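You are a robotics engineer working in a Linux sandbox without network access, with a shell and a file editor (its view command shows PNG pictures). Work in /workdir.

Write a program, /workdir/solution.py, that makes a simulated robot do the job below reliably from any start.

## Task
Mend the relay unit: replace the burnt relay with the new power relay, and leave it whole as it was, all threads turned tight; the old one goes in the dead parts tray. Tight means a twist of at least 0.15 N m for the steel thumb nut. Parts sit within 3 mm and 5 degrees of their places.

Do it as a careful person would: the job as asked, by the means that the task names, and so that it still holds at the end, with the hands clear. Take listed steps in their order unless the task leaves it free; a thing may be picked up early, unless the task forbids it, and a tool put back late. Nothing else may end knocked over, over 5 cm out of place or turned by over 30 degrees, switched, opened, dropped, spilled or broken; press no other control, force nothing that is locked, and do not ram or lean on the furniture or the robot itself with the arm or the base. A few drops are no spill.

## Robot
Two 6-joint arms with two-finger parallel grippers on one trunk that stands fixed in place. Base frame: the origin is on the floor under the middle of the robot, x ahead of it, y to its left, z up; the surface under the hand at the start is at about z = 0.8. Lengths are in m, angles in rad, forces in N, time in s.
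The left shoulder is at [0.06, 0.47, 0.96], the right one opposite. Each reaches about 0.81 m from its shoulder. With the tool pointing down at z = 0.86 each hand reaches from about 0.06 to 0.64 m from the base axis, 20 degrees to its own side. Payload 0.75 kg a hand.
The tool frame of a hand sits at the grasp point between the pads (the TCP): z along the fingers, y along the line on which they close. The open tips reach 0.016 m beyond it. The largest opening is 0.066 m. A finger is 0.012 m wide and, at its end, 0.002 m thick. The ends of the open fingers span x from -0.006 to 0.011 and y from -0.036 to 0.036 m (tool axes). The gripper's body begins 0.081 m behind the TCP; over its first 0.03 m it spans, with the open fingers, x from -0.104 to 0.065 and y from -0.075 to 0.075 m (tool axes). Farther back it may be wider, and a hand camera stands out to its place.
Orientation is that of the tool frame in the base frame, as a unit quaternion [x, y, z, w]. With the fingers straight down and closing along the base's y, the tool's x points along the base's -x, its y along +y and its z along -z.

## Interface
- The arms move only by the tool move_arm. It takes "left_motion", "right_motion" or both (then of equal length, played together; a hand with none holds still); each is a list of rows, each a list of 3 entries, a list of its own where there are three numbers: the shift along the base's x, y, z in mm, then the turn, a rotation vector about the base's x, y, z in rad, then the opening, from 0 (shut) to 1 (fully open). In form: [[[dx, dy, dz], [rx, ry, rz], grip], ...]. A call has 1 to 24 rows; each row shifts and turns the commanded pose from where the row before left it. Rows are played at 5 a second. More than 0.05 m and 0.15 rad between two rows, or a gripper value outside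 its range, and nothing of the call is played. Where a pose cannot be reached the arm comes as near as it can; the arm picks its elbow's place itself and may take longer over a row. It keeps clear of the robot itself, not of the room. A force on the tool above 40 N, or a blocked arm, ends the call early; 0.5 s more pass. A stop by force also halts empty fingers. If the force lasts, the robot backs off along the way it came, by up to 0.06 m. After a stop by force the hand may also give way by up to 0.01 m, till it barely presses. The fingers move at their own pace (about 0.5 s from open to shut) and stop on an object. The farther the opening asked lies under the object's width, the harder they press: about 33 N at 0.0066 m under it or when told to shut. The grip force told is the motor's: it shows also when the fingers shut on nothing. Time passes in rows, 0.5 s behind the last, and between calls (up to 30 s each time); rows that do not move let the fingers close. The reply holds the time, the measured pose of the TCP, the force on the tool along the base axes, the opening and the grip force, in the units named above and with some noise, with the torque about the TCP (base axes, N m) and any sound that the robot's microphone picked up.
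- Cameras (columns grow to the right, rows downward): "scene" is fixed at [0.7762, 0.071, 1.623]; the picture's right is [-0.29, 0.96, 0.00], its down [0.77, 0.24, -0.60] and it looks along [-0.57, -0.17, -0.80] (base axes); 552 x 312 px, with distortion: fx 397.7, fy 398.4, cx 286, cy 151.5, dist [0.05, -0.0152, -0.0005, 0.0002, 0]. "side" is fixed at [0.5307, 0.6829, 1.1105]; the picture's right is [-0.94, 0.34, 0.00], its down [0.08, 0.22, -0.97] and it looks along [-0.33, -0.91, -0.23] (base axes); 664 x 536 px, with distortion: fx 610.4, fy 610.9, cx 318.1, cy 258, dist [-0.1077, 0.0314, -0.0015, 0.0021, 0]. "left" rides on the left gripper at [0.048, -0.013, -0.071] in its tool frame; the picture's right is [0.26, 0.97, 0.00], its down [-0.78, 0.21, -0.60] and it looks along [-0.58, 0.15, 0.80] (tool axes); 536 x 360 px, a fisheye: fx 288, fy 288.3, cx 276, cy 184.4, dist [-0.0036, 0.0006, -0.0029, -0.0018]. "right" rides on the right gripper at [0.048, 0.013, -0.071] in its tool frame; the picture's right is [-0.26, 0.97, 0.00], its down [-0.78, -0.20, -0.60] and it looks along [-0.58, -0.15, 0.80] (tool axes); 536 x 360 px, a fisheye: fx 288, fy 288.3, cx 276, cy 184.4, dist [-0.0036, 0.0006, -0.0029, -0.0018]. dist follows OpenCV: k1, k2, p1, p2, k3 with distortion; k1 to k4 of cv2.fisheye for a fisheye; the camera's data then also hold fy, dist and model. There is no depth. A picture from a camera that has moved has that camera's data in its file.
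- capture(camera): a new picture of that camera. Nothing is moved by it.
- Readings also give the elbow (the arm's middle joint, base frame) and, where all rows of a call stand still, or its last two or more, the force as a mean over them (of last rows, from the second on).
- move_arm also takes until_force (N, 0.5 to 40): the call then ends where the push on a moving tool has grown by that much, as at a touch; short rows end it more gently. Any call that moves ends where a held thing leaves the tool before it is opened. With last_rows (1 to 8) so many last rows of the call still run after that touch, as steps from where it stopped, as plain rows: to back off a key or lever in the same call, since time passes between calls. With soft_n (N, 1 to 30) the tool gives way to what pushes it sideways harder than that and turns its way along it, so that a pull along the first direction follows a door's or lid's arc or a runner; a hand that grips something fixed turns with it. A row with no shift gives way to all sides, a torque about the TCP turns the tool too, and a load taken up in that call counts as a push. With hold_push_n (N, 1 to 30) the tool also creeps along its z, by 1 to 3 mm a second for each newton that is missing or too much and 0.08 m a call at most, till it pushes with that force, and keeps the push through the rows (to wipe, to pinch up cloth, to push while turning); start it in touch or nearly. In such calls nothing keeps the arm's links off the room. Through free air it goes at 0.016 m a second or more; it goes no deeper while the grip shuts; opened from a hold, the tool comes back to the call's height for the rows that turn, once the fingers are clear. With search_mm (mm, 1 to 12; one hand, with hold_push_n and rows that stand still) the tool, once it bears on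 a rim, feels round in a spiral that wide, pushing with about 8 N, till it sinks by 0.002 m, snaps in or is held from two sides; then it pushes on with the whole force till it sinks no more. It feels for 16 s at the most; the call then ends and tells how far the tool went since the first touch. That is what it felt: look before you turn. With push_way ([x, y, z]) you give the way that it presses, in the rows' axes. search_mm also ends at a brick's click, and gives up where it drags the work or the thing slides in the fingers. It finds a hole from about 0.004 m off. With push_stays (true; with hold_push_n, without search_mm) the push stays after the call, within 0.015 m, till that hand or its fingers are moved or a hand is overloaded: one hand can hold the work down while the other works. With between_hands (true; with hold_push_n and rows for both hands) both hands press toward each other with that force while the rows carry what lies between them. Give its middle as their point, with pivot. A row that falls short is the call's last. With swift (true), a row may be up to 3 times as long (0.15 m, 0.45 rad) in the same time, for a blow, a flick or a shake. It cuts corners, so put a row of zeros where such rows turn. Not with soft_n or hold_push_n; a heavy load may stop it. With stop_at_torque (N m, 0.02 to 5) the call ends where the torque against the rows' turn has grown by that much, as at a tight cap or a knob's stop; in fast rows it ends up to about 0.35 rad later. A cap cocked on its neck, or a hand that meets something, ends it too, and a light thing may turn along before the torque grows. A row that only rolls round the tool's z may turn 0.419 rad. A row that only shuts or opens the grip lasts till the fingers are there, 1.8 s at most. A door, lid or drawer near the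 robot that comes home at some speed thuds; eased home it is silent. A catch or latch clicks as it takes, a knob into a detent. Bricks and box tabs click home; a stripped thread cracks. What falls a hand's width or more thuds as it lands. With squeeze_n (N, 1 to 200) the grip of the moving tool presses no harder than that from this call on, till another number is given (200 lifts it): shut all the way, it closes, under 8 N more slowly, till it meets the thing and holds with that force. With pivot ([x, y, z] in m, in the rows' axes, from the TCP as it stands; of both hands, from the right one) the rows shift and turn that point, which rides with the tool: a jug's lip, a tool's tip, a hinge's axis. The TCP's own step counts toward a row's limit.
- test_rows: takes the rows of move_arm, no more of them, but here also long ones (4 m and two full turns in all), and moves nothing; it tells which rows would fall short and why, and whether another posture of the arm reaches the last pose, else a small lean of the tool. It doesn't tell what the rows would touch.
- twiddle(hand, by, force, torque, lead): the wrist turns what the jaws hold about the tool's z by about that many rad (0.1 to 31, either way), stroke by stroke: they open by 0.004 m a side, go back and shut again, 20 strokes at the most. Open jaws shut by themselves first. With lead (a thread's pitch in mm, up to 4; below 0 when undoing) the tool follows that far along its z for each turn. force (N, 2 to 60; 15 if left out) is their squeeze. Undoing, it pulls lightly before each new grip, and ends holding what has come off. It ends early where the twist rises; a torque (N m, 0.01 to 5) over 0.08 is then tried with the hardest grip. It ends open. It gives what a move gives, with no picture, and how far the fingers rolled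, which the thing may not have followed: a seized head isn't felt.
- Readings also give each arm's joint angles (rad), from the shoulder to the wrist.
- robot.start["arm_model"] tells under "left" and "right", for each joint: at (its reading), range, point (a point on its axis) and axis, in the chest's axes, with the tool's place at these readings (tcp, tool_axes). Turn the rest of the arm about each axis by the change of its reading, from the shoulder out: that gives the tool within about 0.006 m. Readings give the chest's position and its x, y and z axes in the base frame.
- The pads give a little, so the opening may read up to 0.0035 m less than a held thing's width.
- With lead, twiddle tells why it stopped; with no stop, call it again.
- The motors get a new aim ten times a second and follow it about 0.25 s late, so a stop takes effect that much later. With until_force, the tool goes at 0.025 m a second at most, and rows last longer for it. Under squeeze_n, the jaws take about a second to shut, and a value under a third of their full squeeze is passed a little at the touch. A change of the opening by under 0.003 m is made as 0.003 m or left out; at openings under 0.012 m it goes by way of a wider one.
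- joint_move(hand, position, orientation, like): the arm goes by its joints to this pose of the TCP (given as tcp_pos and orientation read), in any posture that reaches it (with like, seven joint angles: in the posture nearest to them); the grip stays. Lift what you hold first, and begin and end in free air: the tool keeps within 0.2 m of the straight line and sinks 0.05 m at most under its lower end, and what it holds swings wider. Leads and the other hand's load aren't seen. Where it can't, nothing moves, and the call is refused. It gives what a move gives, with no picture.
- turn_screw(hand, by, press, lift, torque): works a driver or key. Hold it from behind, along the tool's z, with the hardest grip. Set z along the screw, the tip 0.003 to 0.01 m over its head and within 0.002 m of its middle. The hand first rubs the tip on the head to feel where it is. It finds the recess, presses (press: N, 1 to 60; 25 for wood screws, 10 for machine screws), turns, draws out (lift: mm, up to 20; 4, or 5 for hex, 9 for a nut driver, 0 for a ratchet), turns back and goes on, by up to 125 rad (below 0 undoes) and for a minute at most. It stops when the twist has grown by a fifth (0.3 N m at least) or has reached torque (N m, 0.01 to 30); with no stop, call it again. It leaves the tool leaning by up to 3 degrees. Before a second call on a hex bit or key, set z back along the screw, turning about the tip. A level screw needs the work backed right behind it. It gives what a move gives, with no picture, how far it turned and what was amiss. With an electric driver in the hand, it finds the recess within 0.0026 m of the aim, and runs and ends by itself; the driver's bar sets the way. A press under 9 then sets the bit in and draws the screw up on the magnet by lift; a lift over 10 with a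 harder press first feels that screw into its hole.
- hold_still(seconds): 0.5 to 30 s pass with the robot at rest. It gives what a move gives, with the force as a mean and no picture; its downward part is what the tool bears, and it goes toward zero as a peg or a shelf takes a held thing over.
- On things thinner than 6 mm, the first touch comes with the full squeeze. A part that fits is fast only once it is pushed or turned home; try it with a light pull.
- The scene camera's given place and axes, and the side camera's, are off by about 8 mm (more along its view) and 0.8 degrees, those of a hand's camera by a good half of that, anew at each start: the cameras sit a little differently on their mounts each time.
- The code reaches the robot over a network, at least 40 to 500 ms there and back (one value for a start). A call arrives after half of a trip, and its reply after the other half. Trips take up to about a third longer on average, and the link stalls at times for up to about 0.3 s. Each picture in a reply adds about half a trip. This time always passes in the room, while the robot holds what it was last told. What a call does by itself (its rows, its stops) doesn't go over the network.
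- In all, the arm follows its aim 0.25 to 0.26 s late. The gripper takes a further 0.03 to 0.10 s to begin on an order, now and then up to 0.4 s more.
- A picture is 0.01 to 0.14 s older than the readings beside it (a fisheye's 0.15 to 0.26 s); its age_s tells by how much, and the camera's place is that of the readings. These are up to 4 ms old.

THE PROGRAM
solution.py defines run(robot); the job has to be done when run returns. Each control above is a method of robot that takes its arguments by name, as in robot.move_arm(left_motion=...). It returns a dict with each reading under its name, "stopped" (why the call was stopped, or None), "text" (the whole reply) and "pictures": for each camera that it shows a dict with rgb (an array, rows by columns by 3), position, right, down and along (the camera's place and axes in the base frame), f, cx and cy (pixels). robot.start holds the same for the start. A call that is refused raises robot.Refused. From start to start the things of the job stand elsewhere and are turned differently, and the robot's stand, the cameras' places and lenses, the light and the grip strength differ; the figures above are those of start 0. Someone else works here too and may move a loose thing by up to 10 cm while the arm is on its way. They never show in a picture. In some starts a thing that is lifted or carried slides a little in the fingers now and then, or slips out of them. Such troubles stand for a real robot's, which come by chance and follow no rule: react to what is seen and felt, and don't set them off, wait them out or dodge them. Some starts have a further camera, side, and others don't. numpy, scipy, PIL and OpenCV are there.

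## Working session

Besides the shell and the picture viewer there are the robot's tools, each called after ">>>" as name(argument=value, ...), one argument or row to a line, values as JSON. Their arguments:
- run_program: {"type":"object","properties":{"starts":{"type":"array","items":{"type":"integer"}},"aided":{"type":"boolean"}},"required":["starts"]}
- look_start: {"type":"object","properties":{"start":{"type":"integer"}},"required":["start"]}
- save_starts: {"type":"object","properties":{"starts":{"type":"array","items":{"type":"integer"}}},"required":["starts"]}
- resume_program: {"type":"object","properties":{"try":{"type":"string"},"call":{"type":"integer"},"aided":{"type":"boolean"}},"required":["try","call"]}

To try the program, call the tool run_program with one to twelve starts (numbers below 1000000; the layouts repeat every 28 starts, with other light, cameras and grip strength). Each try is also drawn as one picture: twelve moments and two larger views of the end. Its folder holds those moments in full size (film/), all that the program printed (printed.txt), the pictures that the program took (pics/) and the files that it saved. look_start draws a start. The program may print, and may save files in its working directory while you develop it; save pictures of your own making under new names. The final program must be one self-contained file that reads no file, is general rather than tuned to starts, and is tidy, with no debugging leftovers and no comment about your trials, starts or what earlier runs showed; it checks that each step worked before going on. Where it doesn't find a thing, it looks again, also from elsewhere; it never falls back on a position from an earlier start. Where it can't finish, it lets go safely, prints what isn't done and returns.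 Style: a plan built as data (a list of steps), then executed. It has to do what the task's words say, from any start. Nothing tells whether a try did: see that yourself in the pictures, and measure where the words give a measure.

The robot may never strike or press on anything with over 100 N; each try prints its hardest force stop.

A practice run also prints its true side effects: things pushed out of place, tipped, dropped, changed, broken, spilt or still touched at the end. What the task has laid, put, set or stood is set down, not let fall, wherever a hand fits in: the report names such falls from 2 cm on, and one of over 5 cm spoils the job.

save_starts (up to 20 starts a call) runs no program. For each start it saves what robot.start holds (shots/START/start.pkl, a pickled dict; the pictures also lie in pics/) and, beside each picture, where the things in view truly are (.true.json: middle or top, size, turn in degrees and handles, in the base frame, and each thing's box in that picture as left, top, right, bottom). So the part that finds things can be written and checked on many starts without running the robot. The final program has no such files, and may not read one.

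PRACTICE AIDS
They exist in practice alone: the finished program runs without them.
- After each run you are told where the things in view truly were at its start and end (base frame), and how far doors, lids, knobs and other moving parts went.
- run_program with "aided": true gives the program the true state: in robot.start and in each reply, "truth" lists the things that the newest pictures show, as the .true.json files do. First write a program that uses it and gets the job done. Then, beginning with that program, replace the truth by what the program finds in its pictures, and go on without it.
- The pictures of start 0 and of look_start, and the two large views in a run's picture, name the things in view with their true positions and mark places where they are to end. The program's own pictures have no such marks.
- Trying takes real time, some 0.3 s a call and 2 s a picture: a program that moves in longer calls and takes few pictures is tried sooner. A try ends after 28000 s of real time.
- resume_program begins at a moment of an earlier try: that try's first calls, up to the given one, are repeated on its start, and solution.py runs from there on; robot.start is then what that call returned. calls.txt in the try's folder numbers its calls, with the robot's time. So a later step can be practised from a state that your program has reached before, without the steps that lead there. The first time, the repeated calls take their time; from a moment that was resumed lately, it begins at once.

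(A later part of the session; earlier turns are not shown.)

```bash
cd /workdir; sed -n 330,790p src/f_job.py
```

```text
        return hand.leaned(part.pose @ self.nut_grip(part), point + UP * 0.0095)

    def set_upright(self, hand, part):
        """Brings a loose relay or nut onto its foot, with room to be taken from above."""
        for _ in range(9):
            if part.lost and not hand.load:
                self.find(hand, part)
            if part.fitted:
                return
            M = part.pose @ part.middle
            if not hand.load and M[2, 2] > 0.95 and self.crowding(part, self.top_grip(hand, part)) < 0.004:
                return
            yard = self.free_place(hand, part, YARD_ROOM, hand.shoulder + [0.34, 0, 0])
            if not hand.load and max(M[1, 2], -M[2, 2]) > 0.9 and norm(M[:2, 3] - yard[:2]) < 0.04:
                self.tip_up(hand, part, yard)
            else:
                self.lay_out(hand, part, yard)
        raise Trouble(f"the {part.name} does not stay upright")

    def fetch(self, hand, part):
        """Takes a relay or nut from above, unless it turns out to sit in its place on the unit."""
        if part.lost or not hand.load:
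            self.set_upright(hand, part)
            if not part.fitted:
                self.pick(hand, part, lambda: self.top_grip(hand, part))

    # ---- getting to know the bench

    def overviews(self):
        """Pictures of the whole bench: from the fixed cameras, then from the hands held high."""
        for hand in self.hands:
            hand.rest()
        for camera in ("scene", "side"):
            if camera in self.link.robot.start["pictures"]:
                yield self.link.overview(camera)
        for hand in self.hands:
            for side in (0.2, 0.45):
                hand.travel(pose(DOWN, [0.28, side * np.sign(hand.shoulder[1]), 1.1]), 0.02)
                yield hand.look()
            hand.rest()

    def spot_unit(self):
        for picture in self.overviews():
            fit = spot_cover(picture, self.unit.shape)
            if fit and fit.score > 0.65:
                return pose(spin(heading(fit.pose)), [*fit.pose[:2, 3], BENCH])
        raise Trouble("the relay unit is not to be seen")

    def survey(self, hand, anchor):
        """Looks at the unit from several sides and calibrates the hand on it."""
        hand.grip, shots, top = 0.6, [], apply(anchor, [0, 0, 0.085])
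        for back, height, roll, lean in SURVEY:
            R = spin(hand.bearing(top) + roll)
            view = pose(R @ rot([0, lean, 0]) @ DOWN, anchor[:3, 3] + R @ [-back, 0, height])
            view = hand.leaned(view, top, spare=0.008)
            view[2, 3] = max(view[2, 3], 0.958)
            hand.go(hand.leaned(view, spare=0.008), 0.03, 0.04)
            self.link.call("hold_still", seconds=0.5)
            shots.append(hand.shoot(masked=False))
        return learn_arm(hand, shots, self.unit.shape, anchor)

    def calibrate(self):
        """Both hands learn their true places from the unit, which the fixed camera watches meanwhile."""
        before = self.spot_unit()
        by_right = self.survey(self.use(self.right), before)
        by_left = self.survey(self.use(self.left), by_right)
        if norm(gap(before, self.spot_unit()) * [1, 1, 0, 0, 0, 0.1]) > 0.007:
            raise Trouble("the unit has been moved")
        self.left.bias, self.unit.pose = by_right @ inv(by_left), by_right

    def map_bench(self):
        """Finds the bare bench, the tray and the new relay; the relay's holder is near it."""
        self.bench = Bench()
        for hand in self.hands:
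            hand.grip = 1.0
            for side in (0.7, 0.5, 0.27):
                hand.travel(pose(DOWN, [0.3, side * np.sign(hand.shoulder[1]), 1.07]), 0.02)
                self.bench.add(hand.look())
            hand.rest()
        self.tray.pose = shift(0.03, 0.22) @ self.unit.pose
        self.find_flat(self.left, self.tray, 0.22)
        self.find_relay(self.right, self.relay)
        self.bench.votes[self.bench.distances(self.relay.pose[:3, 3]) < 0.09] = -1

    def stand_relay(self):
        self.set_upright(self.use(self.right), self.relay)

    def choose_spots(self):
        """Finds places where the cover and the nuts can wait, and gives each nut to the nearer hand."""
        point = self.free_place(self.right, self.cover, COVER_ROOM, self.right.shoulder + [0.34, -0.35, 0])
        self.cover.spot = pose(spin(-np.pi / 2), point - UP * 0.024)
        for index, nut in enumerate(self.nuts):
            stud = self.unit.pose @ shift(*nut.stud)
            nut.hand = min(self.hands, key=lambda hand: hand.distance(stud))
            wish = stud[:3, 3] + [0.1, 0, 0]
            point = self.free_place(nut.hand, nut, [(0, 0.05)], wish, [self.cover] + self.nuts[:index])
            nut.spot = pose(spin(nut.hand.bearing(point)), point)

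    # ---- the nuts

    def stud(self, nut, height):
        """The pose of a nut whose foot is this high on its stud."""
        point = apply(self.unit.pose, [*nut.stud, height])
        return pose(spin(nut.hand.bearing(point)), point)

    def nut_grip(self, nut):
        """The tool's pose in the nut's frame: leaned as far as the way to the stud asks for."""
        top = self.stud(nut, 0.106)
        return inv(top) @ nut.hand.leaned(top @ pose(DOWN, UP * 0.02), apply(top, UP * 0.0095))

    def aim_at_nut(self, nut, rise):
        """Where the tool has to be, as it points now, for a nut that is this far undone."""
        return self.stud(nut, 0.0945 + rise)[:3, 3] - nut.hand.tool[:3, 2] * 0.0105

    def ring_nut(self, nut, end):
        """Puts the open fingers round a nut, with the wrist wound up to this angle."""
        hand = nut.hand
        hand.grip = 0.56
        self.approach(hand, self.unit, lambda: self.stud(nut, 0.085) @ self.nut_grip(nut), (0.045, 0.028))
        grip = self.stud(nut, 0.085) @ self.nut_grip(nut)
        hand.go(shift(z=0.024) @ grip, 0.002)
        hand.find_axis(end)
        hand.go(turned(hand.tool, swing_to(hand.tool[:3, 2], grip[:3, 2])), 0.002)
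        hand.settle(self.aim_at_nut(nut, 0.022), 0.001)
        if not hand.creep(self.aim_at_nut(nut, nut.rise) - hand.tool[:3, 3], 0.007, 7):
            raise Trouble("something is in the way of the fingers at the nut")

    def stroke(self, nut, angle, pace=0.4, **options):
        """Takes the nut, turns it and lets go; tells whether a rising twist ended the turn."""
        hand = nut.hand
        hand.settle(self.aim_at_nut(nut, nut.rise), 0.001)
        hand.pinch(nut)
        before = hand.joints()[5]
        reply = hand.play(hand.rolls(angle, -angle * LEAD, pace), **options)
        nut.rise = np.clip(nut.rise - (hand.joints()[5] - before) * LEAD, 0, THREAD)
        self.mark(nut, True)
        hand.set_grip(0.037)
        return bool(reply["stopped"])

    def unscrew(self, nut):
        """Undoes a nut, stroke by stroke, until a light pull lifts it off its stud."""
        hand = nut.hand
        self.ring_nut(nut, WOUND)
        for _ in range(16):
            hand.wind(WOUND)
            self.stroke(nut, -2 * WOUND)
            if nut.rise == THREAD:
                hand.wind(0)
                hand.settle(self.aim_at_nut(nut, nut.rise), 0.0007)
                nut.pose = self.stud(nut, 0.085 + nut.rise)
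                hand.grasp(nut)
                if hand.creep(UP * 0.013, 0.002, 8):
                    return self.mark(nut, False)
                hand.load = None
                hand.set_grip(0.037)
        raise Trouble("the nut does not come off")

    def fetch_nut(self, nut):
        self.fetch(self.use(nut.hand), nut)
        if nut.fitted:
            self.unscrew(nut)

    def take_nut_off(self, index):
        nut = self.nuts[index]
        self.fetch_nut(nut)
        nut.hand.put_down(nut.spot)

    def put_nut_on(self, index):
        nut = self.nuts[index]
        self.fetch_nut(nut)
        self.approach(nut.hand, self.unit, lambda: self.stud(nut, 0.098) @ inv(nut.hand.hold), (0.028,))
        self.line_up(nut.hand, lambda: self.stud(nut, 0.102))
        self.seat(nut.hand, self.stud(nut, 0.091), 0.01, 0.002, 6)
        nut.hand.release(0.02)
        nut.rise = THREAD
        self.mark(nut, True)

    def holds_twist(self, nut):
        """Whether slow, short strokes twice meet the twist of a tight nut."""
        hand, met = nut.hand, 0
        for count in range(6):
            hand.wind(-0.4)
            hand.wind(-0.3)
            met += self.stroke(nut, 0.5, 0.05, stop_at_torque=TIGHT)
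            if met == 2 or met == 0 and count == 2:
                break
        return met == 2

    def tighten_nut(self, index):
        """Turns a nut down till it is tight; one that has given trouble is put on afresh, unless it is down."""
        nut = self.nuts[index]
        hand = self.use(nut.hand)
        if nut.lost and not hand.load:
            self.find_nut(nut)
            if nut.rise > 0.002 or not nut.fitted:
                self.put_nut_on(index)
        elif not nut.fitted:
            self.put_nut_on(index)
        nut.lost = True
        self.ring_nut(nut, -WOUND)
        for _ in range(16):
            hand.wind(-WOUND)
            if self.stroke(nut, 2 * WOUND, stop_at_torque=0.13):
                if self.holds_twist(nut):
                    break
                self.ring_nut(nut, -WOUND)
        else:
            raise Trouble("the nut does not get tight")
        for _ in range(2):
            hand.wind(-0.3)
            self.stroke(nut, 0.45, 0.05)
        hand.slide(UP * 0.03)
        if self.stands_proud(hand, nut, lambda: self.stud(nut, 0.085)) > 0.002:
            raise Trouble("the nut is not down on the cover")
        nut.lost = False

    # ---- the cover

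    def cover_grip(self):
        """The tool's pose in the cover's frame: on the handle, leaned to reach high over the unit."""
        high = self.unit.pose @ shift(z=0.092)
        T = high @ pose(ALONG, UP * 0.1035)
        return inv(high) @ self.right.leaned(T, apply(T, [0.009, 0, 0.016]), T[:3, 1])

    def pick_cover(self):
        """Takes the loose cover from the bench, or from the unit if it has fallen back there."""
        hand, grip = self.right, self.cover_grip()
        if self.cover.lost:
            self.find_cover()
        self.pick(hand, self.cover, lambda: hand.within_roll(self.cover.pose @ grip))
        if norm(gap(hand.carried, self.unit.pose)[:2]) < 0.17:
            self.lift_cover()

    def lift_cover(self):
        hand = self.right
        if not hand.creep(UP * (BENCH + 0.087 - hand.carried[2, 3]), 0.008, 14):
            hand.creep(-UP * 0.09, 0.005, 5)
            hand.release()
            self.cover.lost = True
            raise Trouble("the cover sticks")

    def take_cover_off(self):
        hand = self.use(self.right)
        if self.cover.fitted:
            hand.grip = 0.5
            self.approach(hand, self.unit, lambda: self.unit.pose @ self.cover_grip())
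            hand.close_in(self.unit.pose @ self.cover_grip())
            self.cover.pose = self.unit.pose
            hand.grasp(self.cover)
            self.mark(self.cover, False)
            self.lift_cover()
        elif not hand.load:
            self.pick_cover()
        hand.put_down(self.cover.spot)

    def put_cover_on(self):
        """The held cover hides the unit, so the unit is measured first."""
        hand = self.use(self.right)
        if hand.load or self.cover.lost:
            self.take_cover_off()
        hand.grip = 0.7
        self.approach(hand, self.unit, lambda: self.unit.pose @ self.cover_grip(), (0.065, 0.045))
        self.pick_cover()
        hand.travel(self.unit.pose @ shift(z=0.088) @ inv(hand.hold), 0.002)
        hand.look()
        hand.go(self.unit.pose @ shift(z=0.083) @ inv(hand.hold), 0.0007)
        for height in (0.06, 0.04, 0.021):
            if not hand.creep(apply(self.unit.pose, UP * height) - hand.carried[:3, 3], 0.007, 6):
                raise Trouble("the cover catches on something")
            hand.look()
        hand.go(self.unit.pose @ shift(z=0.02) @ inv(hand.hold), 0.0006)
        self.seat(hand, self.unit.pose, 0.018, 0.004, 6)
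        hand.release()
        self.mark(self.cover, True)

    # ---- the swap

    def socket_pose(self, index=None):
        """The pose of a relay that sits in this socket, or else in the burnt one's."""
        x, y = SOCKETS[self.socket if index is None else index]
        return self.unit.pose @ shift(x * MM, y * MM, 0.032)

    def find_burnt(self):
        """The burnt relay is the one whose top is dark."""
        hand = self.use(self.right)
        hand.grip = 1.0
        for x, y in ((0.03, -0.028), (0.04, -0.045), (0.015, -0.015)):
            shot = self.approach(hand, self.unit, lambda: self.unit.pose @ pose(ALONG, [x, y, 0]), (0.165,))
            shades = [shade(shot, self.socket_pose(index), -7, 7) for index in range(3)]
            if not np.isnan(shades).any() and np.diff(np.sort(shades))[0] > 0.5:
                self.socket = int(np.argmin(shades))
                return self.mark(self.burnt, True)
        raise Trouble("no relay looks burnt")

    def pull_burnt(self):
        """Rocks the relay out under a light pull; a straight pull would lift the unit."""
        hand, grip = self.use(self.right), pose(ALONG, UP * 0.043)
        if self.burnt.lost:
            self.find_relay(hand, self.burnt)
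        if not self.burnt.fitted:
            return
        if not hand.load:
            hand.grip = 0.62
            self.approach(hand, self.unit, lambda: self.socket_pose() @ grip)
            self.burnt.pose = self.socket_pose()
            hand.close_in(hand.leaned(self.burnt.pose @ grip))
            hand.grasp(self.burnt)
        foot, still = UP * -0.035, np.zeros(6)
        for angle in np.repeat([0.05, 0.08, 0.1, 0.1, 0.1, 0.12, 0.12, 0.12], 2) * ([1, -1] * 8):
            for _ in range(4):
                if hand.read("force")[2] > -9:
                    hand.play([np.r_[UP * 0.0016, 0, 0, 0], still])
            if hand.carried[2, 3] > self.burnt.pose[2, 3] + 0.011:
                self.mark(self.burnt, False)
                hand.creep(UP * 0.03, 0.01, 14)
                return
            turn = self.unit.pose[:3, 0] * angle
            rock = np.r_[foot - rot(turn) @ foot, turn] / 2
            hand.play([rock, rock, still, still, -rock, -rock, still])
        hand.release()
        raise Trouble("the burnt relay does not come out")

    def hand_over(self):
        """The hands meet in a V; the left takes the relay by the faces that the right leaves free."""
        give = spin(1.4) @ rot([0, -0.96, 0]) @ -UP
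        take = give * [1, -1, 1]
        across = unit(np.cross(give, take))
        self.left.rest()
        self.left.grip, ahead = 1.0, (self.unit.pose[0, 3] + self.tray.pose[0, 3]) / 2
        self.right.travel(pose(np.c_[across, np.cross(give, across), give], [ahead, -0.014, 1.0]), 0.003)
        self.burnt.pose = self.right.carried
        tip = apply(self.burnt.pose, UP * 0.025) + take * 0.004
        grip = pose(np.c_[np.cross(take, across), -across, take], tip) @ inv(PAD)
        self.left.travel(grip @ shift(z=-0.07), 0.003)
        self.left.go(grip, 0.002, 0.012)
        self.left.grasp(self.burnt)
        self.right.release(0.06)

    def in_tray(self, part):
        return (np.abs((inv(self.tray.pose) @ part.pose @ part.middle)[:3, 3]) < [0.06, 0.045, 0.035]).all()

    def bin_burnt(self):
        """The left hand, which reaches the tray, lays the burnt relay in it."""
        left, right, burnt = self.left, self.right, self.burnt
        if not left.load and not right.load:
            self.find_relay(min(self.hands, key=lambda hand: hand.distance(burnt.pose)), burnt)
            if burnt.fitted:
                self.pull_burnt()
            else:
                hand = self.use(left if left.distance(burnt.pose) < 0.62 else right)
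                grip = self.best_grip(hand, burnt)
                if self.in_tray(burnt) and self.crowding(burnt, grip) > 0.002:
                    return
                self.take_tumbled(hand, burnt, grip)
        if not left.load:
            self.hand_over()
        elif right.load:
            right.release(0.06)
        self.use(left)
        self.approach(left, self.tray, lambda: left.view(self.tray.pose[:3, 3], 0.05, BENCH), (0.18,))
        centre = self.tray.pose[:3, 3]
        R = squared(left.view(centre, 0, BENCH) @ left.hold, UP)[:3, :3]
        left.put_down(burnt.shape.resting(R, centre + UP * 0.005))
        shot = self.look_for(left, self.tray, centre, 0.05, 0.97, 0)
        floor = shot.colours(shot.pixels(grid(centre + UP * 0.005, 0.04, 0.002))).mean(1)
        if np.mean(floor < 0.5 * np.percentile(floor, 75)) < 0.08:
            raise Trouble("the burnt relay does not show in the tray")

    def plug_relay(self):
        """Sets the new relay's pins in the socket, pushes it home and looks whether it is."""
        hand, relay = self.use(self.right), self.relay
        self.fetch(hand, relay)
        if not relay.fitted:
            self.approach(hand, self.unit, lambda: self.socket_pose() @ inv(hand.hold), (0.074, 0.04))
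            self.line_up(hand, lambda: self.socket_pose() @ shift(z=0.013))
            self.seat(hand, self.socket_pose(), 0.012, 0.0065, 9)
            self.mark(relay, True)
        elif not hand.load:
            hand.grip, relay.pose = 0.62, self.socket_pose() @ shift(z=0.003)
            hand.close_in(hand.leaned(self.top_grip(hand, relay)), 0.04)
            hand.grasp(relay)
        hand.creep(UP * (self.socket_pose()[2, 3] - 0.001 - hand.carried[2, 3]), 0.003, 32)
        hand.slide(UP * 0.008)
        hand.release(0.04)
        if self.stands_proud(hand, relay, self.socket_pose) > 0.002:
            relay.lost = True
            raise Trouble("the new relay is not home")

    # ---- the end

    def stand_clear(self):
        for hand in self.hands:
            hand.rest()

    def loosen(self):
        """Opens fingers that a mishap has left shut on something they do not carry."""
        for hand in self.hands:
            if not hand.load and hand.grip == 0:
                hand.set_grip(hand.width + 0.014)

    def let_go(self):
        """Sets down whatever is held, on free bench, and takes the hands away."""
        for hand in self.hands:
            try:
                self.loosen()
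                if hand.load:
                    part = hand.load
                    room = COVER_ROOM if part is self.cover else [(0, 0.05)]
                    point = self.free_place(hand, part, room, hand.tool[:3, 3])
                    hand.put_down(part.shape.resting(hand.carried[:3, :3], point))
                hand.rest()
            except (Trouble, self.link.robot.Refused) as trouble:
                print(f"The {hand.hand} hand could not clear away: {trouble}")


PLAN = [
    ("find the unit and calibrate the hands", Job.calibrate),
    ("map the bench", Job.map_bench),
    ("stand the new relay up", Job.stand_relay),
    ("choose places for the parts", Job.choose_spots),
    ("take off the left nut", Job.take_nut_off, 0),
    ("take off the right nut", Job.take_nut_off, 1),
    ("take off the cover", Job.take_cover_off),
    ("find the burnt relay", Job.find_burnt),
    ("pull out the burnt relay", Job.pull_burnt),
    ("lay the burnt relay in the tray", Job.bin_burnt),
    ("plug in the new relay", Job.plug_relay),
    ("put the cover on", Job.put_cover_on),
    ("put the right nut on", Job.put_nut_on, 1),
    ("tighten the right nut", Job.tighten_nut, 1),
    ("put the left nut on", Job.put_nut_on, 0),
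    ("tighten the left nut", Job.tighten_nut, 0),
    ("take the hands away", Job.stand_clear),
]
TRIES = 5


def attempt(job, title, step, *arguments):
    for _ in range(TRIES):
        try:
            job.loosen()
            step(job, *arguments)
            return True
        except (Trouble, job.link.robot.Refused) as trouble:
            print(f"Could not {title}: {trouble}.")
    return False


def run(robot):
    job = Job(robot)
    for index, entry in enumerate(PLAN):
        if not attempt(job, *entry):
            job.let_go()
            print("Not done:", "; ".join(entry[0] for entry in PLAN[index:]))
            return
    print("The relay unit is mended.")
```

```bash
cd /workdir; cat dev/wrap.py dev/dbg.py dev/lib.py mk.sh; ls dev
```

```text
# ---- development wrapper
import traceback,time as _time
class Proxy:
    def __init__(s,robot,n=0): s.r=robot; s.start=robot.start; s.Refused=robot.Refused; s.n=n; s.truth={}; s.t=robot.start.get('time',0)
    def __getattr__(s,name):
        def f(**k):
            try: r=getattr(s.r,name)(**k)
            except s.Refused as e: P('   REFUSED',name,e); s.n+=1; raise
            s.n+=1; s.t=r.get('time',s.t)
            if name=='capture':
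                s.seen=[t for t in r.get('truth',[]) if 'centre' in t]
            else:
                x=extra(r)
                x=[y[:130] for y in x if not y.startswith(('truth','stops so far'))]
                if x and x!=s.__dict__.get('last'): P('   !! #%d t%.0f'%(s.n,s.t),x)
                s.last=x
            return r
        return f
G={'k':0,'job':None}
def tru(name,near=None):
    T=[t for t in getattr(G['job'].link.robot,'seen',[]) if name in t['name']]
    if near is not None: T=sorted(T,key=lambda t:norm(np.array(t['centre'][:2])-near[:2]))[:1]
    return ' '.join('T[%s y%s t%s]'%(' '.join('%.0f'%(c*1000) for c in t['centre']),t['yaw'],t['tilt']) for t in T)
NAMES={'relay unit':'relay unit','dead parts tray':'tray','cover':'unit cover','thumb nut':'nut','new relay':'power relay','burnt relay':'burnt'}
def mm(v): return '['+' '.join('%.1f'%x for x in np.ravel(v)*1000)+']'
def patch(cls,name,after=None,before=None):
    old=getattr(cls,name)
    def new(self,*a,**k):
        c=before(self,*a,**k) if before else None
        r=old(self,*a,**k)
        if after: after(self,r,c,*a,**k)
        return r
    setattr(cls,name,new)
def now(): r=G['job'].link.robot; return '#%d t%.0f'%(r.n,r.t)
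def _shot(s,r,c,*a,**k):
    G['k']+=1; r.k=G['k']; G['shot']=r
def _keep(r):
    d=dict(r.__dict__); d.pop('smooth'); d['hidden']=np.packbits(d['hidden']); keep('p%03d'%r.k,d=d)
patch(Arm,'shoot',_shot)
def _look(s,r,c):
    r.mount=s.mount; r.hold=s.hold if s.load else None; _keep(r)
    if s.load: P('   look p%03d'%r.k,s.load.name,'dhold',mm(gap(c,s.hold)),'hold',mm(s.hold[:3,3]),'fit %.2f/%d'%G.get('fit',(0,0)),tru(NAMES[s.load.name],s.tool[:3,3]))
patch(Hand,'look',_look,lambda s:s.hold)
_bf=best_fit
def best_fit(*a,**k):
    f=_bf(*a,**k); G['fit']=(f.score,f.count); G['last']=f; return f
def _refit(s,r,c,shot,guesses):
    P('   see p%03d'%shot.k,s.name,'OK' if r else 'FAIL','%.2f/%d'%G['fit'],'d',mm(gap(c,G['last'].pose)),'at',mm(s.pose[:3,3]),'%.1f'%np.degrees(heading(s.pose)),tru(NAMES[s.name],s.pose[:3,3]))
    shot.fit=G['last'].pose; shot.guess=c; shot.shape=(s.shape.points,s.shape.ways,s.shape.solids); _keep(shot)
patch(Thing,'refit',_refit,lambda s,*a:s.pose)
def _creep(s,r,c,way,stride,force): P('   creep',s.hand[0],mm(way),r,'went',mm(s.tool[:3,3]-c),'F',s.read('force'),now())
patch(Arm,'creep',_creep,lambda s,*a:s.tool[:3,3])
def _go(s,r,c,goal,within=0.004,step=0):
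    e=gap(s.tool,goal)
    if norm(e[:3])>within*1.6+0.0004 or norm(e[3:])>(0.02 if within<0.004 else 0.07): P('   go off',s.hand[0],within,mm(e),now())
patch(Arm,'go',_go)
patch(Arm,'find_axis',lambda s,r,c,end:P('   axis changed by',mm(s.axis-c),'sag',mm(s.axis-s.read_pose()[:3,2]),'tool z',mm(s.tool[:3,2])),lambda s,e:s.axis.copy())
patch(Hand,'grasp',lambda s,r,c,t:P('  grasp',s.hand,t.name,'w',s.width,'f',s.read('grip_force'),'hold',mm(s.hold[:3,3]),'moved',mm(s.tool[:3,3]-c),now()),lambda s,t:s.tool[:3,3])
patch(Hand,'release',lambda s,r,c,*a:P('  release',s.hand,c.name,mm(c.pose[:3,3]),'z',mm(c.pose[:3,2]),now()),lambda s,*a:s.load)
patch(Job,'stroke',lambda s,r,c,nut,angle,*a,**k:P('   stroke %.1f %.2f'%(nut.rise*1000,angle),r,'turned %.2f'%(nut.hand.joints()[5]-c),'err',mm(nut.hand.tool[:3,3]-s.aim_at_nut(nut,nut.rise)),now()),lambda s,nut,*a,**k:nut.hand.joints()[5])
patch(Job,'stands_proud',lambda s,r,c,h,t,p:P('  proud',t.name,'%.1f'%(r*1000),'%.2f/%d'%G['fit'],tru(NAMES[t.name],p()[:3,3])))
patch(Job,'find_relay',lambda s,r,c,h,t:P('  relay p%03d'%G['k'],t.name,t.fitted,mm(apply(t.pose,[0,0,0.0225])),'axis',t.pose[:3,2],'head %.0f'%np.degrees(heading(t.pose)),'merit %.2f'%G['merit'],tru(NAMES[t.name],t.pose[:3,3]),now()))
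def _sight(s,r,c,h,t,height,turns,ground,*a):
    P('   sight p%03d'%G['k'],t.name,'%.2f/%d'%(r.score,r.count),mm(apply(r.pose,[0,0,0.0075 if 'nut' in t.name else 0.064])),'tilt %.0f'%np.degrees(np.arccos(r.pose[2,2])),'head %.0f'%np.degrees(heading(r.pose)),tru(NAMES[t.name],r.pose[:3,3]),now())
    shot=G['shot']; shot.fit=r.pose; shot.shape=(t.shape.points,t.shape.ways,t.shape.solids); shot.ground=ground; shot.last=t.pose; _keep(shot)
patch(Job,'sight',_sight)
def _lf(s,r,c,h,t,*a):
    r.truths=getattr(s.link.robot,'seen',[]); r.unit=s.unit.pose; _keep(r)
patch(Job,'look_for',_lf)
patch(Job,'best_grip',lambda s,r,c,h,t:P('  best grip z',r[:3,2],'y',r[:3,1],'crowd %.0f'%(1000*s.crowding(t,r)),'roll %.1f'%h.roll_at(r)))
patch(Job,'free_place',lambda s,r,c,h,t,*a:P('  place',t.name,h.hand,mm(r[:2])))
patch(Job,'tip_up',None,lambda s,*a:P('  tip up'))
patch(Arm,'feel_in',lambda s,r,c,f:P('   feel_in went',mm(s.tool[:3,3]-c),now()),lambda s,f:s.tool[:3,3])
patch(Job,'survey',lambda s,r,c,h,a:P('  cal',h.hand,np.degrees(h.offsets),mm(r[:3,3]),'%.1f'%np.degrees(heading(r)),tru('relay unit'),now()))
patch(Job,'find_burnt',lambda s,r,c:P('  socket',s.socket,tru('burnt')))
patch(Job,'line_up',lambda s,r,c,h,p:P('  lined',mm(gap(h.carried,p())),now()))
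patch(Job,'seat',lambda s,r,c,h,p,*a:P('  seated',mm(gap(p,h.carried)),now()))
PLAN=[(e[0],getattr(Job,e[1].__name__ if e[1].__name__!='new' else 0),*e[2:]) for e in PLAN]
_mr=match_relay
def match_relay(*a):
    r=_mr(*a); G['merit']=r[1]; P('   match',[v[0].k for v in a[0]],'%.2f'%r[1]); return r
def print(*a):
    import builtins; builtins.print(*a); P('PRINT',now(),*a)
def dump(job,name):
    r,job.link.robot,rep,job.link.reply=job.link.robot,None,job.link.reply,None
    def st(o): return {k:v for k,v in o.__dict__.items() if k not in('link',)}
    things=[job.unit,job.tray,job.cover,*job.nuts,job.relay,job.burnt]
    d=dict(n=r.n,k=G['k'],hands=[{**st(h),'load':things.index(h.load) if h.load else None} for h in job.hands],
           things=[{k:(v.hand if k=='hand' and v else v) for k,v in st(t).items() if k in('pose','fitted','stud','hand','spot','lost','rise')} for t in things],
           bench=st(job.bench),rest={k:v for k,v in st(job).items() if isinstance(v,(np.ndarray,int,float,type(None)))},start={k:r.start[k] for k in r.start if k!='pictures'},cams={c:{k:v for k,v in p.items() if k!='rgb'} for c,p in r.start['pictures'].items()})
    job.link.robot,job.link.reply=r,rep; keep(name,**d)
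def load(robot,path):
    d=pickle.load(open(path,'rb')); p=Proxy(robot,d['n']); G['k']=d['k']; reply=robot.start; p.start={**d['start'],'pictures':d['cams']}
    job=Job(p); job.link.reply=reply; things=[job.unit,job.tray,job.cover,*job.nuts,job.relay,job.burnt]
    for h,s in zip(job.hands,d['hands']): h.__dict__.update({**s,'load':None if s['load'] is None else things[s['load']]})
    for t,s in zip(things,d['things']):
        t.__dict__.update(s)
        if s.get('hand'): t.hand=job.hands[HANDS.index(s['hand'])]
    job.bench.__dict__.update(d['bench']); job.__dict__.update(d['rest']); job.mark(job.cover,job.cover.fitted)
    if 'spare' in d['rest']: job.cover.spot=pose(spin(-np.pi/2),job.spare-UP*0.024); job.unit.fitted=job.tray.fitted=False; job.old=1
    return job
RESUME=None; STOP=99; DROPS={}; SEED=0
_play=Arm.play
def _dropping(s,steps,**o):
    if s.load and G.get('drop') is not None and not o and not (s.load.fitted and s.load.name!='cover'):
        for i,st in enumerate(steps):
            G['drop']-=norm(st[:3])
            if G['drop']<0:
                G['drop']=None; w=s.width
                if i: _play(s,steps[:i])
                s.grip=(w+0.008)/0.066; _play(s,list(steps[i:i+1])+[np.zeros(6)]*3); s.grip=0.0
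                P('INJECTED DROP',s.load.name,mm(s.carried[:3,3]),now()); return _play(s,np.zeros((4,6)))
    return _play(s,steps,**o)
Arm.play=_dropping
def run(robot):
    first=RESUME[1] if RESUME else 0
    job=G['job']=load(robot,'/workdir/runs/%s/c%02d.pkl'%RESUME) if RESUME else Job(Proxy(robot))
    first+=getattr(job,'old',0); G['rng']=np.random.default_rng(int(abs(robot.start['right_tcp_pos'][0])*1e4)+SEED)
    try:
        for index,entry in enumerate(PLAN[:STOP]):
            if index<first: continue
            G['drop']=G['rng'].uniform(*DROPS[index]) if index in DROPS else None
            dump(job,'c%02d'%index); P('STEP',index,entry[0],now())
            if not attempt(job,*entry):
                job.let_go(); print('Not done:',entry[0]); return
        dump(job,'c%02d'%min(STOP,len(PLAN))); print('Done',now())
    except Exception: P(traceback.format_exc()); raise

# ---- development helpers
import pickle,os
np.set_printoptions(precision=2, suppress=True, linewidth=200)
_f=open('log.txt','a')
def P(*a): _f.write(" ".join(map(str,a))+"\n"); _f.flush()
def draw(pic,shape,T,sc=2,gam=0.7,im=None,col=(0,255,255)):
    if im is None: im=cv2.resize((255*(pic.rgb/255.)**gam).astype(np.uint8),None,fx=sc,fy=sc,interpolation=cv2.INTER_CUBIC)
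    if shape is not None:
        for u in outline(pic,shape,T)[1]: cv2.circle(im,tuple(np.round(((u+0.5)*sc-0.5)*16).astype(int).tolist()),14,col,-1,cv2.LINE_AA,4)
    return im
def save(name,im): cv2.imwrite(name+'.png',np.ascontiguousarray(im[...,::-1]))
def things(r,name): return [t for t in r['truth'] if t['name']==name and 'centre' in t]
def show(A,tag=''):
    r=A.link.reply; h=A.hand
    P(tag,'t',r['time'],'p',A.tool[:3,3]*1000,'F',r[h+'_force'],'T',r[h+'_wrist_torque'],'w',r[h+'_gripper_width'],r[h+'_grip_force'],'roll',r[h+'_joint angles'][6],r['stopped'],extra(r))
def extra(r):
    return [l for l in r['text'].split('\n') if not l.startswith(('time:','left_','right_','chest ','left joints','right joints'))]
def keep(name,**k): pickle.dump(k,open(name+'.pkl','wb'))
def armstate(A): return {k:v for k,v in A.__dict__.items() if k!='link'}
def restore(L,d):
    A=Arm.__new__(Arm); A.__dict__.update(d); A.link=L; return A
import glob,os,pickle,sys
_cwd=os.getcwd(); os.chdir('/tmp')
for f in sorted(glob.glob('/workdir/src/[a-y]_*.py'))+['/workdir/dev/dbg.py']: exec(compile(open(f).read(),f,'exec'))
os.chdir(_cwd)
def pic(path):
    s=Picture.__new__(Picture); s.__dict__.update(pickle.load(open('/workdir/runs/'+path+'.pkl','rb'))['d'])
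    s.smooth=cv2.GaussianBlur(s.rgb.astype(np.float32),(0,0),0.6); s.__dict__.setdefault('grey',np.zeros(3))
    if s.hidden.ndim==1: s.hidden=np.unpackbits(s.hidden)[:s.rgb[...,0].size].reshape(s.rgb.shape[:2])>0
    return s
def sheet(ims,n,f='/workdir/v/a.png'):
    ims=list(ims); H=max(i.shape[0] for i in ims); W=max(i.shape[1] for i in ims)
    ims=[np.pad(i,((0,H-i.shape[0]),(0,W-i.shape[1]),(0,0))) for i in ims]
    while len(ims)%n: ims.append(np.zeros_like(ims[0]))
    cv2.imwrite(f,np.ascontiguousarray(np.vstack([np.hstack(ims[i:i+n]) for i in range(0,len(ims),n)])[...,::-1]))
def ortho(s,T,z,x0,x1,y0,y1,sc=5,gam=0.7,grid=10):
    X,Y=np.meshgrid(np.arange(x0,x1,1/sc),np.arange(y1,y0,-1/sc))
    uv=s.pixels(apply(T,np.stack([X,Y,X*0+z],-1)*MM)).astype(np.float32)
    im=cv2.remap((255*(s.rgb/255.)**gam).astype(np.uint8),uv[...,0],uv[...,1],cv2.INTER_CUBIC)
    if grid:
        for x in range(int(np.ceil(x0/grid))*grid,int(x1),grid):
            for y in range(int(np.ceil(y0/grid))*grid,int(y1),grid): cv2.circle(im,(int((x-x0)*sc),int((y1-y)*sc)),2 if x==0 or y==0 else 1,(255,0,255),-1)
    return im
class Fixed(Shape):
    cnt=None
    def add(self,p,w):
        self.n=getattr(self,'n',[])+[len(p)]; return Shape.add(self,p,w)
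    def line(self,a,b):
        if self.cnt is None: return Shape.line(self,a,b)
        a,way=np.array(a,float),np.subtract(b,a); trim=min(1/norm(way),0.25); sh=np.linspace(trim,1-trim,self.cnt[len(getattr(self,'n',[]))])[:,None]
        return self.add(a+sh*way,way+0*sh)
    def ring(self,x,y,z,r):
        if self.cnt is None: return Shape.ring(self,x,y,z,r)
        a=np.linspace(0,2*np.pi,self.cnt[len(getattr(self,'n',[]))],endpoint=False); sp=np.c_[np.cos(a),np.sin(a),0*a]
        return self.add([x,y,z]+r*sp,np.cross(UP,sp))
def bundle(make,par,obs,step=2,reaches=(6,5,4,3,2,2,2),free=None,prior=2.,spread=[0.001]*3+[0.004]*3):
    """obs: [pic, T(thing in base)]"""
    def mk(p,cnt):
        m=Fixed(step); m.cnt=cnt; make(m,p); return m
    cnt=mk(par,None).n; names=free or list(par); par=dict(par); par0=dict(par); G0=[o[1].copy() for o in obs]
    for reach in reaches:
        m=mk(par,cnt); dP=[(mk({**par,k:par[k]+0.01},cnt).points-m.points)/0.01 for k in names]
        H=np.eye(len(names))*0.1/prior**2; b=H@np.array([par[k]-par0[k] for k in names]); sc=[]
        for o,g in zip(obs,G0):
            s=o[0]; f=Fit(m,[(s,s.pose)],g if reach>3 else o[1],spread,(reach,reach)); o[1]=f.pose; T=inv(s.pose)@f.pose; sc.append(f.score)
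            i,px,n=outline(s,m,T); off,st=s.edges(px,n,reach); r,J=f.misses(np.eye(4),s,inv(s.pose),m.points[i],n,px+n*off[:,None])
            w=np.clip(st/8-0.4,0,1)/(1+(r/max(0.35*reach,0.6))**2)**2
            K=np.stack([(d[i]*J[:,:3]).sum(1) for d in dP],1); W=np.diag(0.25/np.square(spread))
            A=J.T@(J*w[:,None])+W; Bm=J.T@(K*w[:,None]); e=gap(np.eye(4),inv(g)@f.pose)
            H+=K.T@(K*w[:,None])-Bm.T@np.linalg.solve(A,Bm); b+=K.T@(w*r)-Bm.T@np.linalg.solve(A,J.T@(w*r)+W@e)
        x=-np.linalg.solve(H,b)
        for k,v in zip(names,x): par[k]+=v
    sd=0.4*np.sqrt(np.diag(inv(H)))
    print(np.round(sc,2),' '.join('%s=%.2f(%.2f)'%(k,par[k],s_) for k,s_ in zip(names,sd)))
    return par,mk(par,cnt)
#!/bin/bash
cd /workdir; cat src/[a-y]_*.py dev/dbg.py "$@" > solution.py; python3 -m py_compile solution.py
an1.py
an10.py
an11.py
an12.py
an13.py
an14.py
an15.py
an16.py
an17.py
an18.py
an19.py
an2.py
an20.py
an21.py
an22.py
an23.py
an24.py
an25.py
an26.py
an27.py
an28.py
an29.py
an3.py
an30.py
an31.py
an32.py
an33.py
an34.py
an35.py
an4.py
an5.py
an6.py
an7.py
an8.py
an9.py
base0.py
bundle.py
dbg.py
e1.py
e10.py
e11.py
e12.py
e13.py
e14.py
e15.py
e16.py
e17.py
e2.py
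e20.py
e3.py
e4.py
e5.py
e6.py
e7.py
e8.py
e9.py
ed.py
he005.pkl
kin.py
lib.py
lint.py
open.pkl
pk.py
plot.py
relay_ref.pkl
res005.pkl
res005b.pkl
src_033
src_040
t_brown.py
t_nut.py
t_place.py
t_relay.py
truth.py
v0.py
wrap.py
x.py
x_drop.py
x_seat.py
```

```bash
cd /workdir; nproc; grep -n "PRINT\|STEP\|proud\|seated\|!!" runs/040_start11/log.txt | cut -c1-170; echo; grep -n "PRINT\|proud\|seated\|!!" runs/040_start25/log.txt | cut -c1-170
```

```text
2
1:STEP 0 find the unit and calibrate the hands #0 t0
4:STEP 1 map the bench #42 t80
8:STEP 2 stand the new relay up #82 t144
31:STEP 3 choose places for the parts #174 t286
35:STEP 4 take off the left nut #174 t286
53:STEP 5 take off the right nut #270 t437
71:STEP 6 take off the cover #361 t581
81:STEP 7 find the burnt relay #406 t641
84:STEP 8 pull out the burnt relay #412 t652
89:   !! #445 t693 ['heard: pop']
91:STEP 9 lay the burnt relay in the tray #452 t702
100:STEP 10 plug in the new relay #488 t758
117:   !! #544 t841 ['the right tool went since the first touch: [-0.0019, -0.0031, -0.005]']
119:  seated [0.5 0.3 3.8 42.0 -11.6 1.1] #544 t841
120:   !! #546 t843 ['heard: snap']
124:  proud new relay -0.5 0.86/215 T[366 -4 855 y-88.0 t0]
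125:STEP 11 put the cover on #563 t863
134:   !! #592 t902 ['stopped in row 5 (right hand): the held thing left the tool; the commanded pose is now the measured one']
135:PRINT #595 t906 Could not put the cover on: the cover slipped out of the right hand.
143:   !! #626 t958 ['stopped in row 4 (right hand): the held thing left the tool; the commanded pose is now the measured one']
144:PRINT #629 t962 Could not put the cover on: the cover slipped out of the right hand.
172:  seated [1.9 1.0 1.7 3.3 -6.3 -4.1] #754 t1131
174:STEP 12 put the right nut on #756 t1134
193:  seated [1.4 0.2 -2.0 8.5 -23.0 -5.9] #823 t1210
195:STEP 13 tighten the right nut #825 t1212
206:   !! #895 t1326 ['stopped in row 14 (right hand): the torque grew by the amount asked; the commanded pose is now the measured one']
208:   !! #905 t1338 ['stopped in row 3 (right hand): the torque grew by the amount asked; the commanded pose is now the measured one']
210:   !! #910 t1344 ['stopped in row 3 (right hand): the torque grew by the amount asked; the commanded pose is now the measured one']
215:  proud thumb nut -2.4 0.80/71 T[407 -73 892 y-89.0 t0]
216:STEP 14 put the left nut on #925 t1364
233:   !! #983 t1437 ['the left tool went since the first touch: [0.0012, -0.0026, -0.0073]', 'stopped in row 3 (left hand): it sank and bears again, or is held from two 
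235:  seated [1.1 -2.6 -0.6 63.1 46.5 -5.0] #983 t1437
237:STEP 15 tighten the left nut #985 t1440
248:   !! #1043 t1541 ['stopped in row 14 (left hand): the torque grew by the amount asked; the commanded pose is now the measured one']
250:   !! #1051 t1554 ['stopped in row 10 (left hand): the torque grew by the amount asked; the commanded pose is now the measured one']
252:   !! #1060 t1564 ['stopped in row 3 (left hand): the torque grew by the amount asked; the commanded pose is now the measured one']
257:  proud thumb nut -1.7 0.73/64 T[403 67 892 y-71.0 t0]
258:STEP 16 take the hands away #1077 t1587
259:PRINT #1078 t1592 Done #1078 t1592

90:   !! #473 t672 ['heard: pop']
129:   !! #589 t840 ['the right tool went since the first touch: [-0.0016, -0.0015, -0.0031]']
131:  seated [0.6 -1.2 4.1 27.0 -27.8 0.3] #589 t840
132:   !! #594 t844 ['heard: snap']
136:  proud new relay 1.7 0.82/172 T[434 -73 855 y-61.0 t4]
154:  seated [0.9 -0.4 0.1 3.4 -12.1 -7.7] #689 t948
169:  seated [1.6 -1.1 -2.9 -1.3 -5.5 -10.7] #734 t998
182:   !! #799 t1103 ['stopped in row 14 (right hand): the torque grew by the amount asked; the commanded pose is now the measured one']
184:   !! #811 t1116 ['right hand out of reach, approached as far as the arm can: row 1 (row 1: the arm is stretched; short by 0.004 m and 0.0 rad)']
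186:   !! #818 t1127 ['right hand out of reach, approached as far as the arm can: row 1 (row 1: the arm is stretched; short by 0.007 m and 0.0 rad)']
187:   !! #824 t1133 ['right hand out of reach, approached as far as the arm can: row 1 (row 1: the arm is stretched; short by 0.015 m and 0.0 rad)']
188:   !! #829 t1140 ['stopped in row 8 (right hand): the torque grew by the amount asked; the commanded pose is now the measured one']
190:   !! #838 t1150 ['stopped in row 3 (right hand): the torque grew by the amount asked; the commanded pose is now the measured one']
195:  proud thumb nut -1.3 0.80/70 T[500 -119 892 y-50.0 t0]
205:   !! #885 t1207 ['left hand out of reach, approached as far as the arm can: row 2 (row 2: the arm is stretched; short by 0.005 m and 0.0 rad)']
206:   !! #887 t1208 ['left hand out of reach, approached as far as the arm can: row 1 (row 1: the arm is stretched; short by 0.004 m and 0.0 rad)']
207:   !! #889 t1210 ['left hand out of reach, approached as far as the arm can: row 1 (row 1: the arm is stretched; short by 0.004 m and 0.0 rad)']
208:   !! #891 t1212 ['left hand out of reach, approached as far as the arm can: row 1 (row 1: the arm is stretched; short by 0.004 m and 0.0 rad)']
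209:   !! #893 t1214 ['left hand out of reach, approached as far as the arm can: row 1 (row 1: the arm is stretched; short by 0.004 m and 0.0 rad)']
212:   !! #897 t1217 ['left hand out of reach, approached as far as the arm can: row 1 (row 1: the arm is stretched; short by 0.005 m and 0.0 rad)']
213:   !! #900 t1220 ['left hand out of reach, approached as far as the arm can: row 1 (row 1: the arm is stretched; short by 0.004 m and 0.0 rad)']
214:   !! #904 t1223 ['left hand out of reach, approached as far as the arm can: row 1 (row 1: the arm is stretched; short by 0.003 m and 0.0 rad)']
215:   !! #906 t1225 ['left hand out of reach, approached as far as the arm can: row 1 (row 1: the arm is stretched; short by 0.003 m and 0.0 rad)']
218:   !! #911 t1229 ['left hand out of reach, approached as far as the arm can: row 1 (row 1: the arm is stretched; short by 0.003 m and 0.0 rad)']
219:   !! #914 t1232 ['left hand out of reach, approached as far as the arm can: row 1 (row 1: the arm is stretched; short by 0.003 m and 0.0 rad)']
224:   !! #927 t1246 ['the left tool went since the first touch: [0.0013, -0.0011, -0.0071]', 'stopped in row 3 (left hand): it sank and bears again, or is held from two 
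226:  seated [1.5 -1.6 -3.2 -28.7 -26.4 -5.4] #927 t1246
231:   !! #939 t1257 ['left hand out of reach, approached as far as the arm can: row 7 (row 7: the arm is stretched; short by 0.003 m and 0.192 rad)']
240:   !! #1000 t1357 ['stopped in row 14 (left hand): the torque grew by the amount asked; the commanded pose is now the measured one']
242:   !! #1009 t1369 ['stopped in row 6 (left hand): the torque grew by the amount asked; the commanded pose is now the measured one']
244:   !! #1019 t1381 ['stopped in row 7 (left hand): the torque grew by the amount asked; the commanded pose is now the measured one']
249:  proud thumb nut -1.0 0.89/79 T[437 7 892 y-44.0 t0]
251:PRINT #1041 t1411 Done #1041 t1411
```

```bash
cd /workdir; for s in 3 7 11 25; do echo == $s; grep -n "tray" runs/040_start$s/log.txt | cut -c1-190; done; ls dev/an3[3-5].py; cat dev/an35.py
```

```text
== 3
5:   see p019 dead parts tray OK 0.73/284 d [26.5 10.1 19.7 -25.3 -33.9 -158.8] at [401.3 171.1 819.7] -119.1 T[408 168 812 y-118.0 t0]
69:STEP 9 lay the burnt relay in the tray #361 t522
74:   see p037 dead parts tray FAIL 0.40/47 d [2.0 -0.7 -4.3 29.1 30.3 4.8] at [401.3 171.1 819.7] -119.1 T[408 168 812 y-118.0 t0]
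76:   see p038 dead parts tray FAIL 0.42/50 d [39.1 -79.7 1.2 19.1 38.8 482.4] at [401.3 171.1 819.7] -119.1 T[408 168 812 y-118.0 t0]
78:   see p039 dead parts tray OK 0.91/80 d [5.0 -11.8 -8.6 22.9 35.8 0.2] at [406.3 159.4 811.0] -119.0 T[408 168 812 y-118.0 t0]
80:   see p040 dead parts tray OK 0.70/97 d [-1.6 4.4 8.7 3.2 -2.8 3.6] at [404.7 163.8 819.8] -118.8 T[408 168 812 y-118.0 t0]
84:PRINT #400 t577 Could not lay the burnt relay in the tray: the burnt relay found nothing to stand on.
86:   see p042 dead parts tray OK 0.68/88 d [0.2 0.2 0.5 1.7 -1.6 -0.9] at [404.8 164.0 820.3] -118.9 T[408 168 812 y-118.0 t0]
90:PRINT #420 t598 Could not lay the burnt relay in the tray: the burnt relay found nothing to stand on.
92:   see p044 dead parts tray OK 0.70/89 d [-0.6 0.3 -0.3 -0.2 0.1 2.9] at [404.3 164.3 820.0] -118.7 T[408 168 812 y-118.0 t0]
== 7
5:   see p019 dead parts tray OK 0.81/314 d [30.1 26.2 8.7 -14.2 21.5 -796.1] at [410.7 183.1 808.7] -94.0 T[414 180 812 y-94.0 t0]
123:STEP 9 lay the burnt relay in the tray #567 t938
128:   see p070 dead parts tray OK 0.83/111 d [2.7 -0.1 -1.2 3.9 -24.4 2.6] at [413.4 183.0 807.5] -93.8 T[414 180 812 y-94.0 t0]
== 11
5:   see p019 dead parts tray OK 0.96/374 d [1.0 21.5 1.3 -2.5 -1.8 -905.6] at [422.1 238.9 801.3] -140.4 T[428 239 812 y39.0 t0]
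91:STEP 9 lay the burnt relay in the tray #452 t702
95:   see p049 dead parts tray OK 0.79/122 d [0.2 -0.2 -0.4 0.1 3.5 -0.4] at [422.3 238.7 801.0] -140.5 T[428 239 812 y39.0 t0]
== 25
5:   see p019 dead parts tray OK 0.91/298 d [33.6 51.6 8.1 -12.3 23.2 -632.4] at [518.8 232.3 808.1] -95.3 T[540 215 812 y-97.0 t0]
92:STEP 9 lay the burnt relay in the tray #481 t681
97:   see p052 dead parts tray FAIL 0.58/89 d [0.6 -0.3 -0.5 6.2 -25.6 -32.6] at [518.8 232.3 808.1] -95.3 T[540 215 812 y-97.0 t0]
99:   see p053 dead parts tray FAIL 0.45/29 d [-3.3 0.9 0.2 4.3 -25.3 2.1] at [518.8 232.3 808.1] -95.3 T[540 215 812 y-97.0 t0]
101:   see p054 dead parts tray FAIL 0.32/103 d [5.5 -115.5 -0.3 -18.1 -25.6 -1566.6] at [518.8 232.3 808.1] -95.3 T[540 215 812 y-97.0 t0]
103:   see p055 dead parts tray FAIL 0.56/49 d [30.5 4.5 -3.6 4.5 -26.1 112.0] at [518.8 232.3 808.1] -95.3 T[540 215 812 y-97.0 t0]
105:   see p056 dead parts tray OK 0.70/97 d [3.5 -2.5 -0.9 4.5 -24.4 6.7] at [522.3 229.7 807.2] -94.9 T[540 215 812 y-97.0 t0]
107:   see p057 dead parts tray OK 0.81/134 d [-0.3 2.5 0.2 0.2 0.3 -4.0] at [521.9 232.2 807.3] -95.2 T[540 215 812 y-97.0 t0]
dev/an33.py
dev/an34.py
dev/an35.py
exec(open('dev/lib.py').read())
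ims=[]
for r in ('031_start0','031_start10'):
  for k in (13,14,15):
    s=pic('%s/p%03d'%(r,k)); ims.append(draw(s,None,None,sc=1))
  for k in (13,14,15):
    s=pic('%s/p%03d'%(r,k)); warm, green, light = (cv2.medianBlur(hue.astype(np.float32), 5) for hue in s.hues(1.2))
    blue = (warm < -0.2) & (np.abs(green) < 0.1) & ~s.hidden
    m=np.median(light[blue]); print(r,k,s.grey,m,np.percentile(warm[blue],[5,50,95]),np.percentile(green[blue],[5,50,95]))
    im=np.dstack([warm>=-0.2,np.abs(green)>=0.1,light>m+0.55]).astype(np.uint8)*255; im[s.hidden]=60; ims.append(im)
sheet(ims,3)
```

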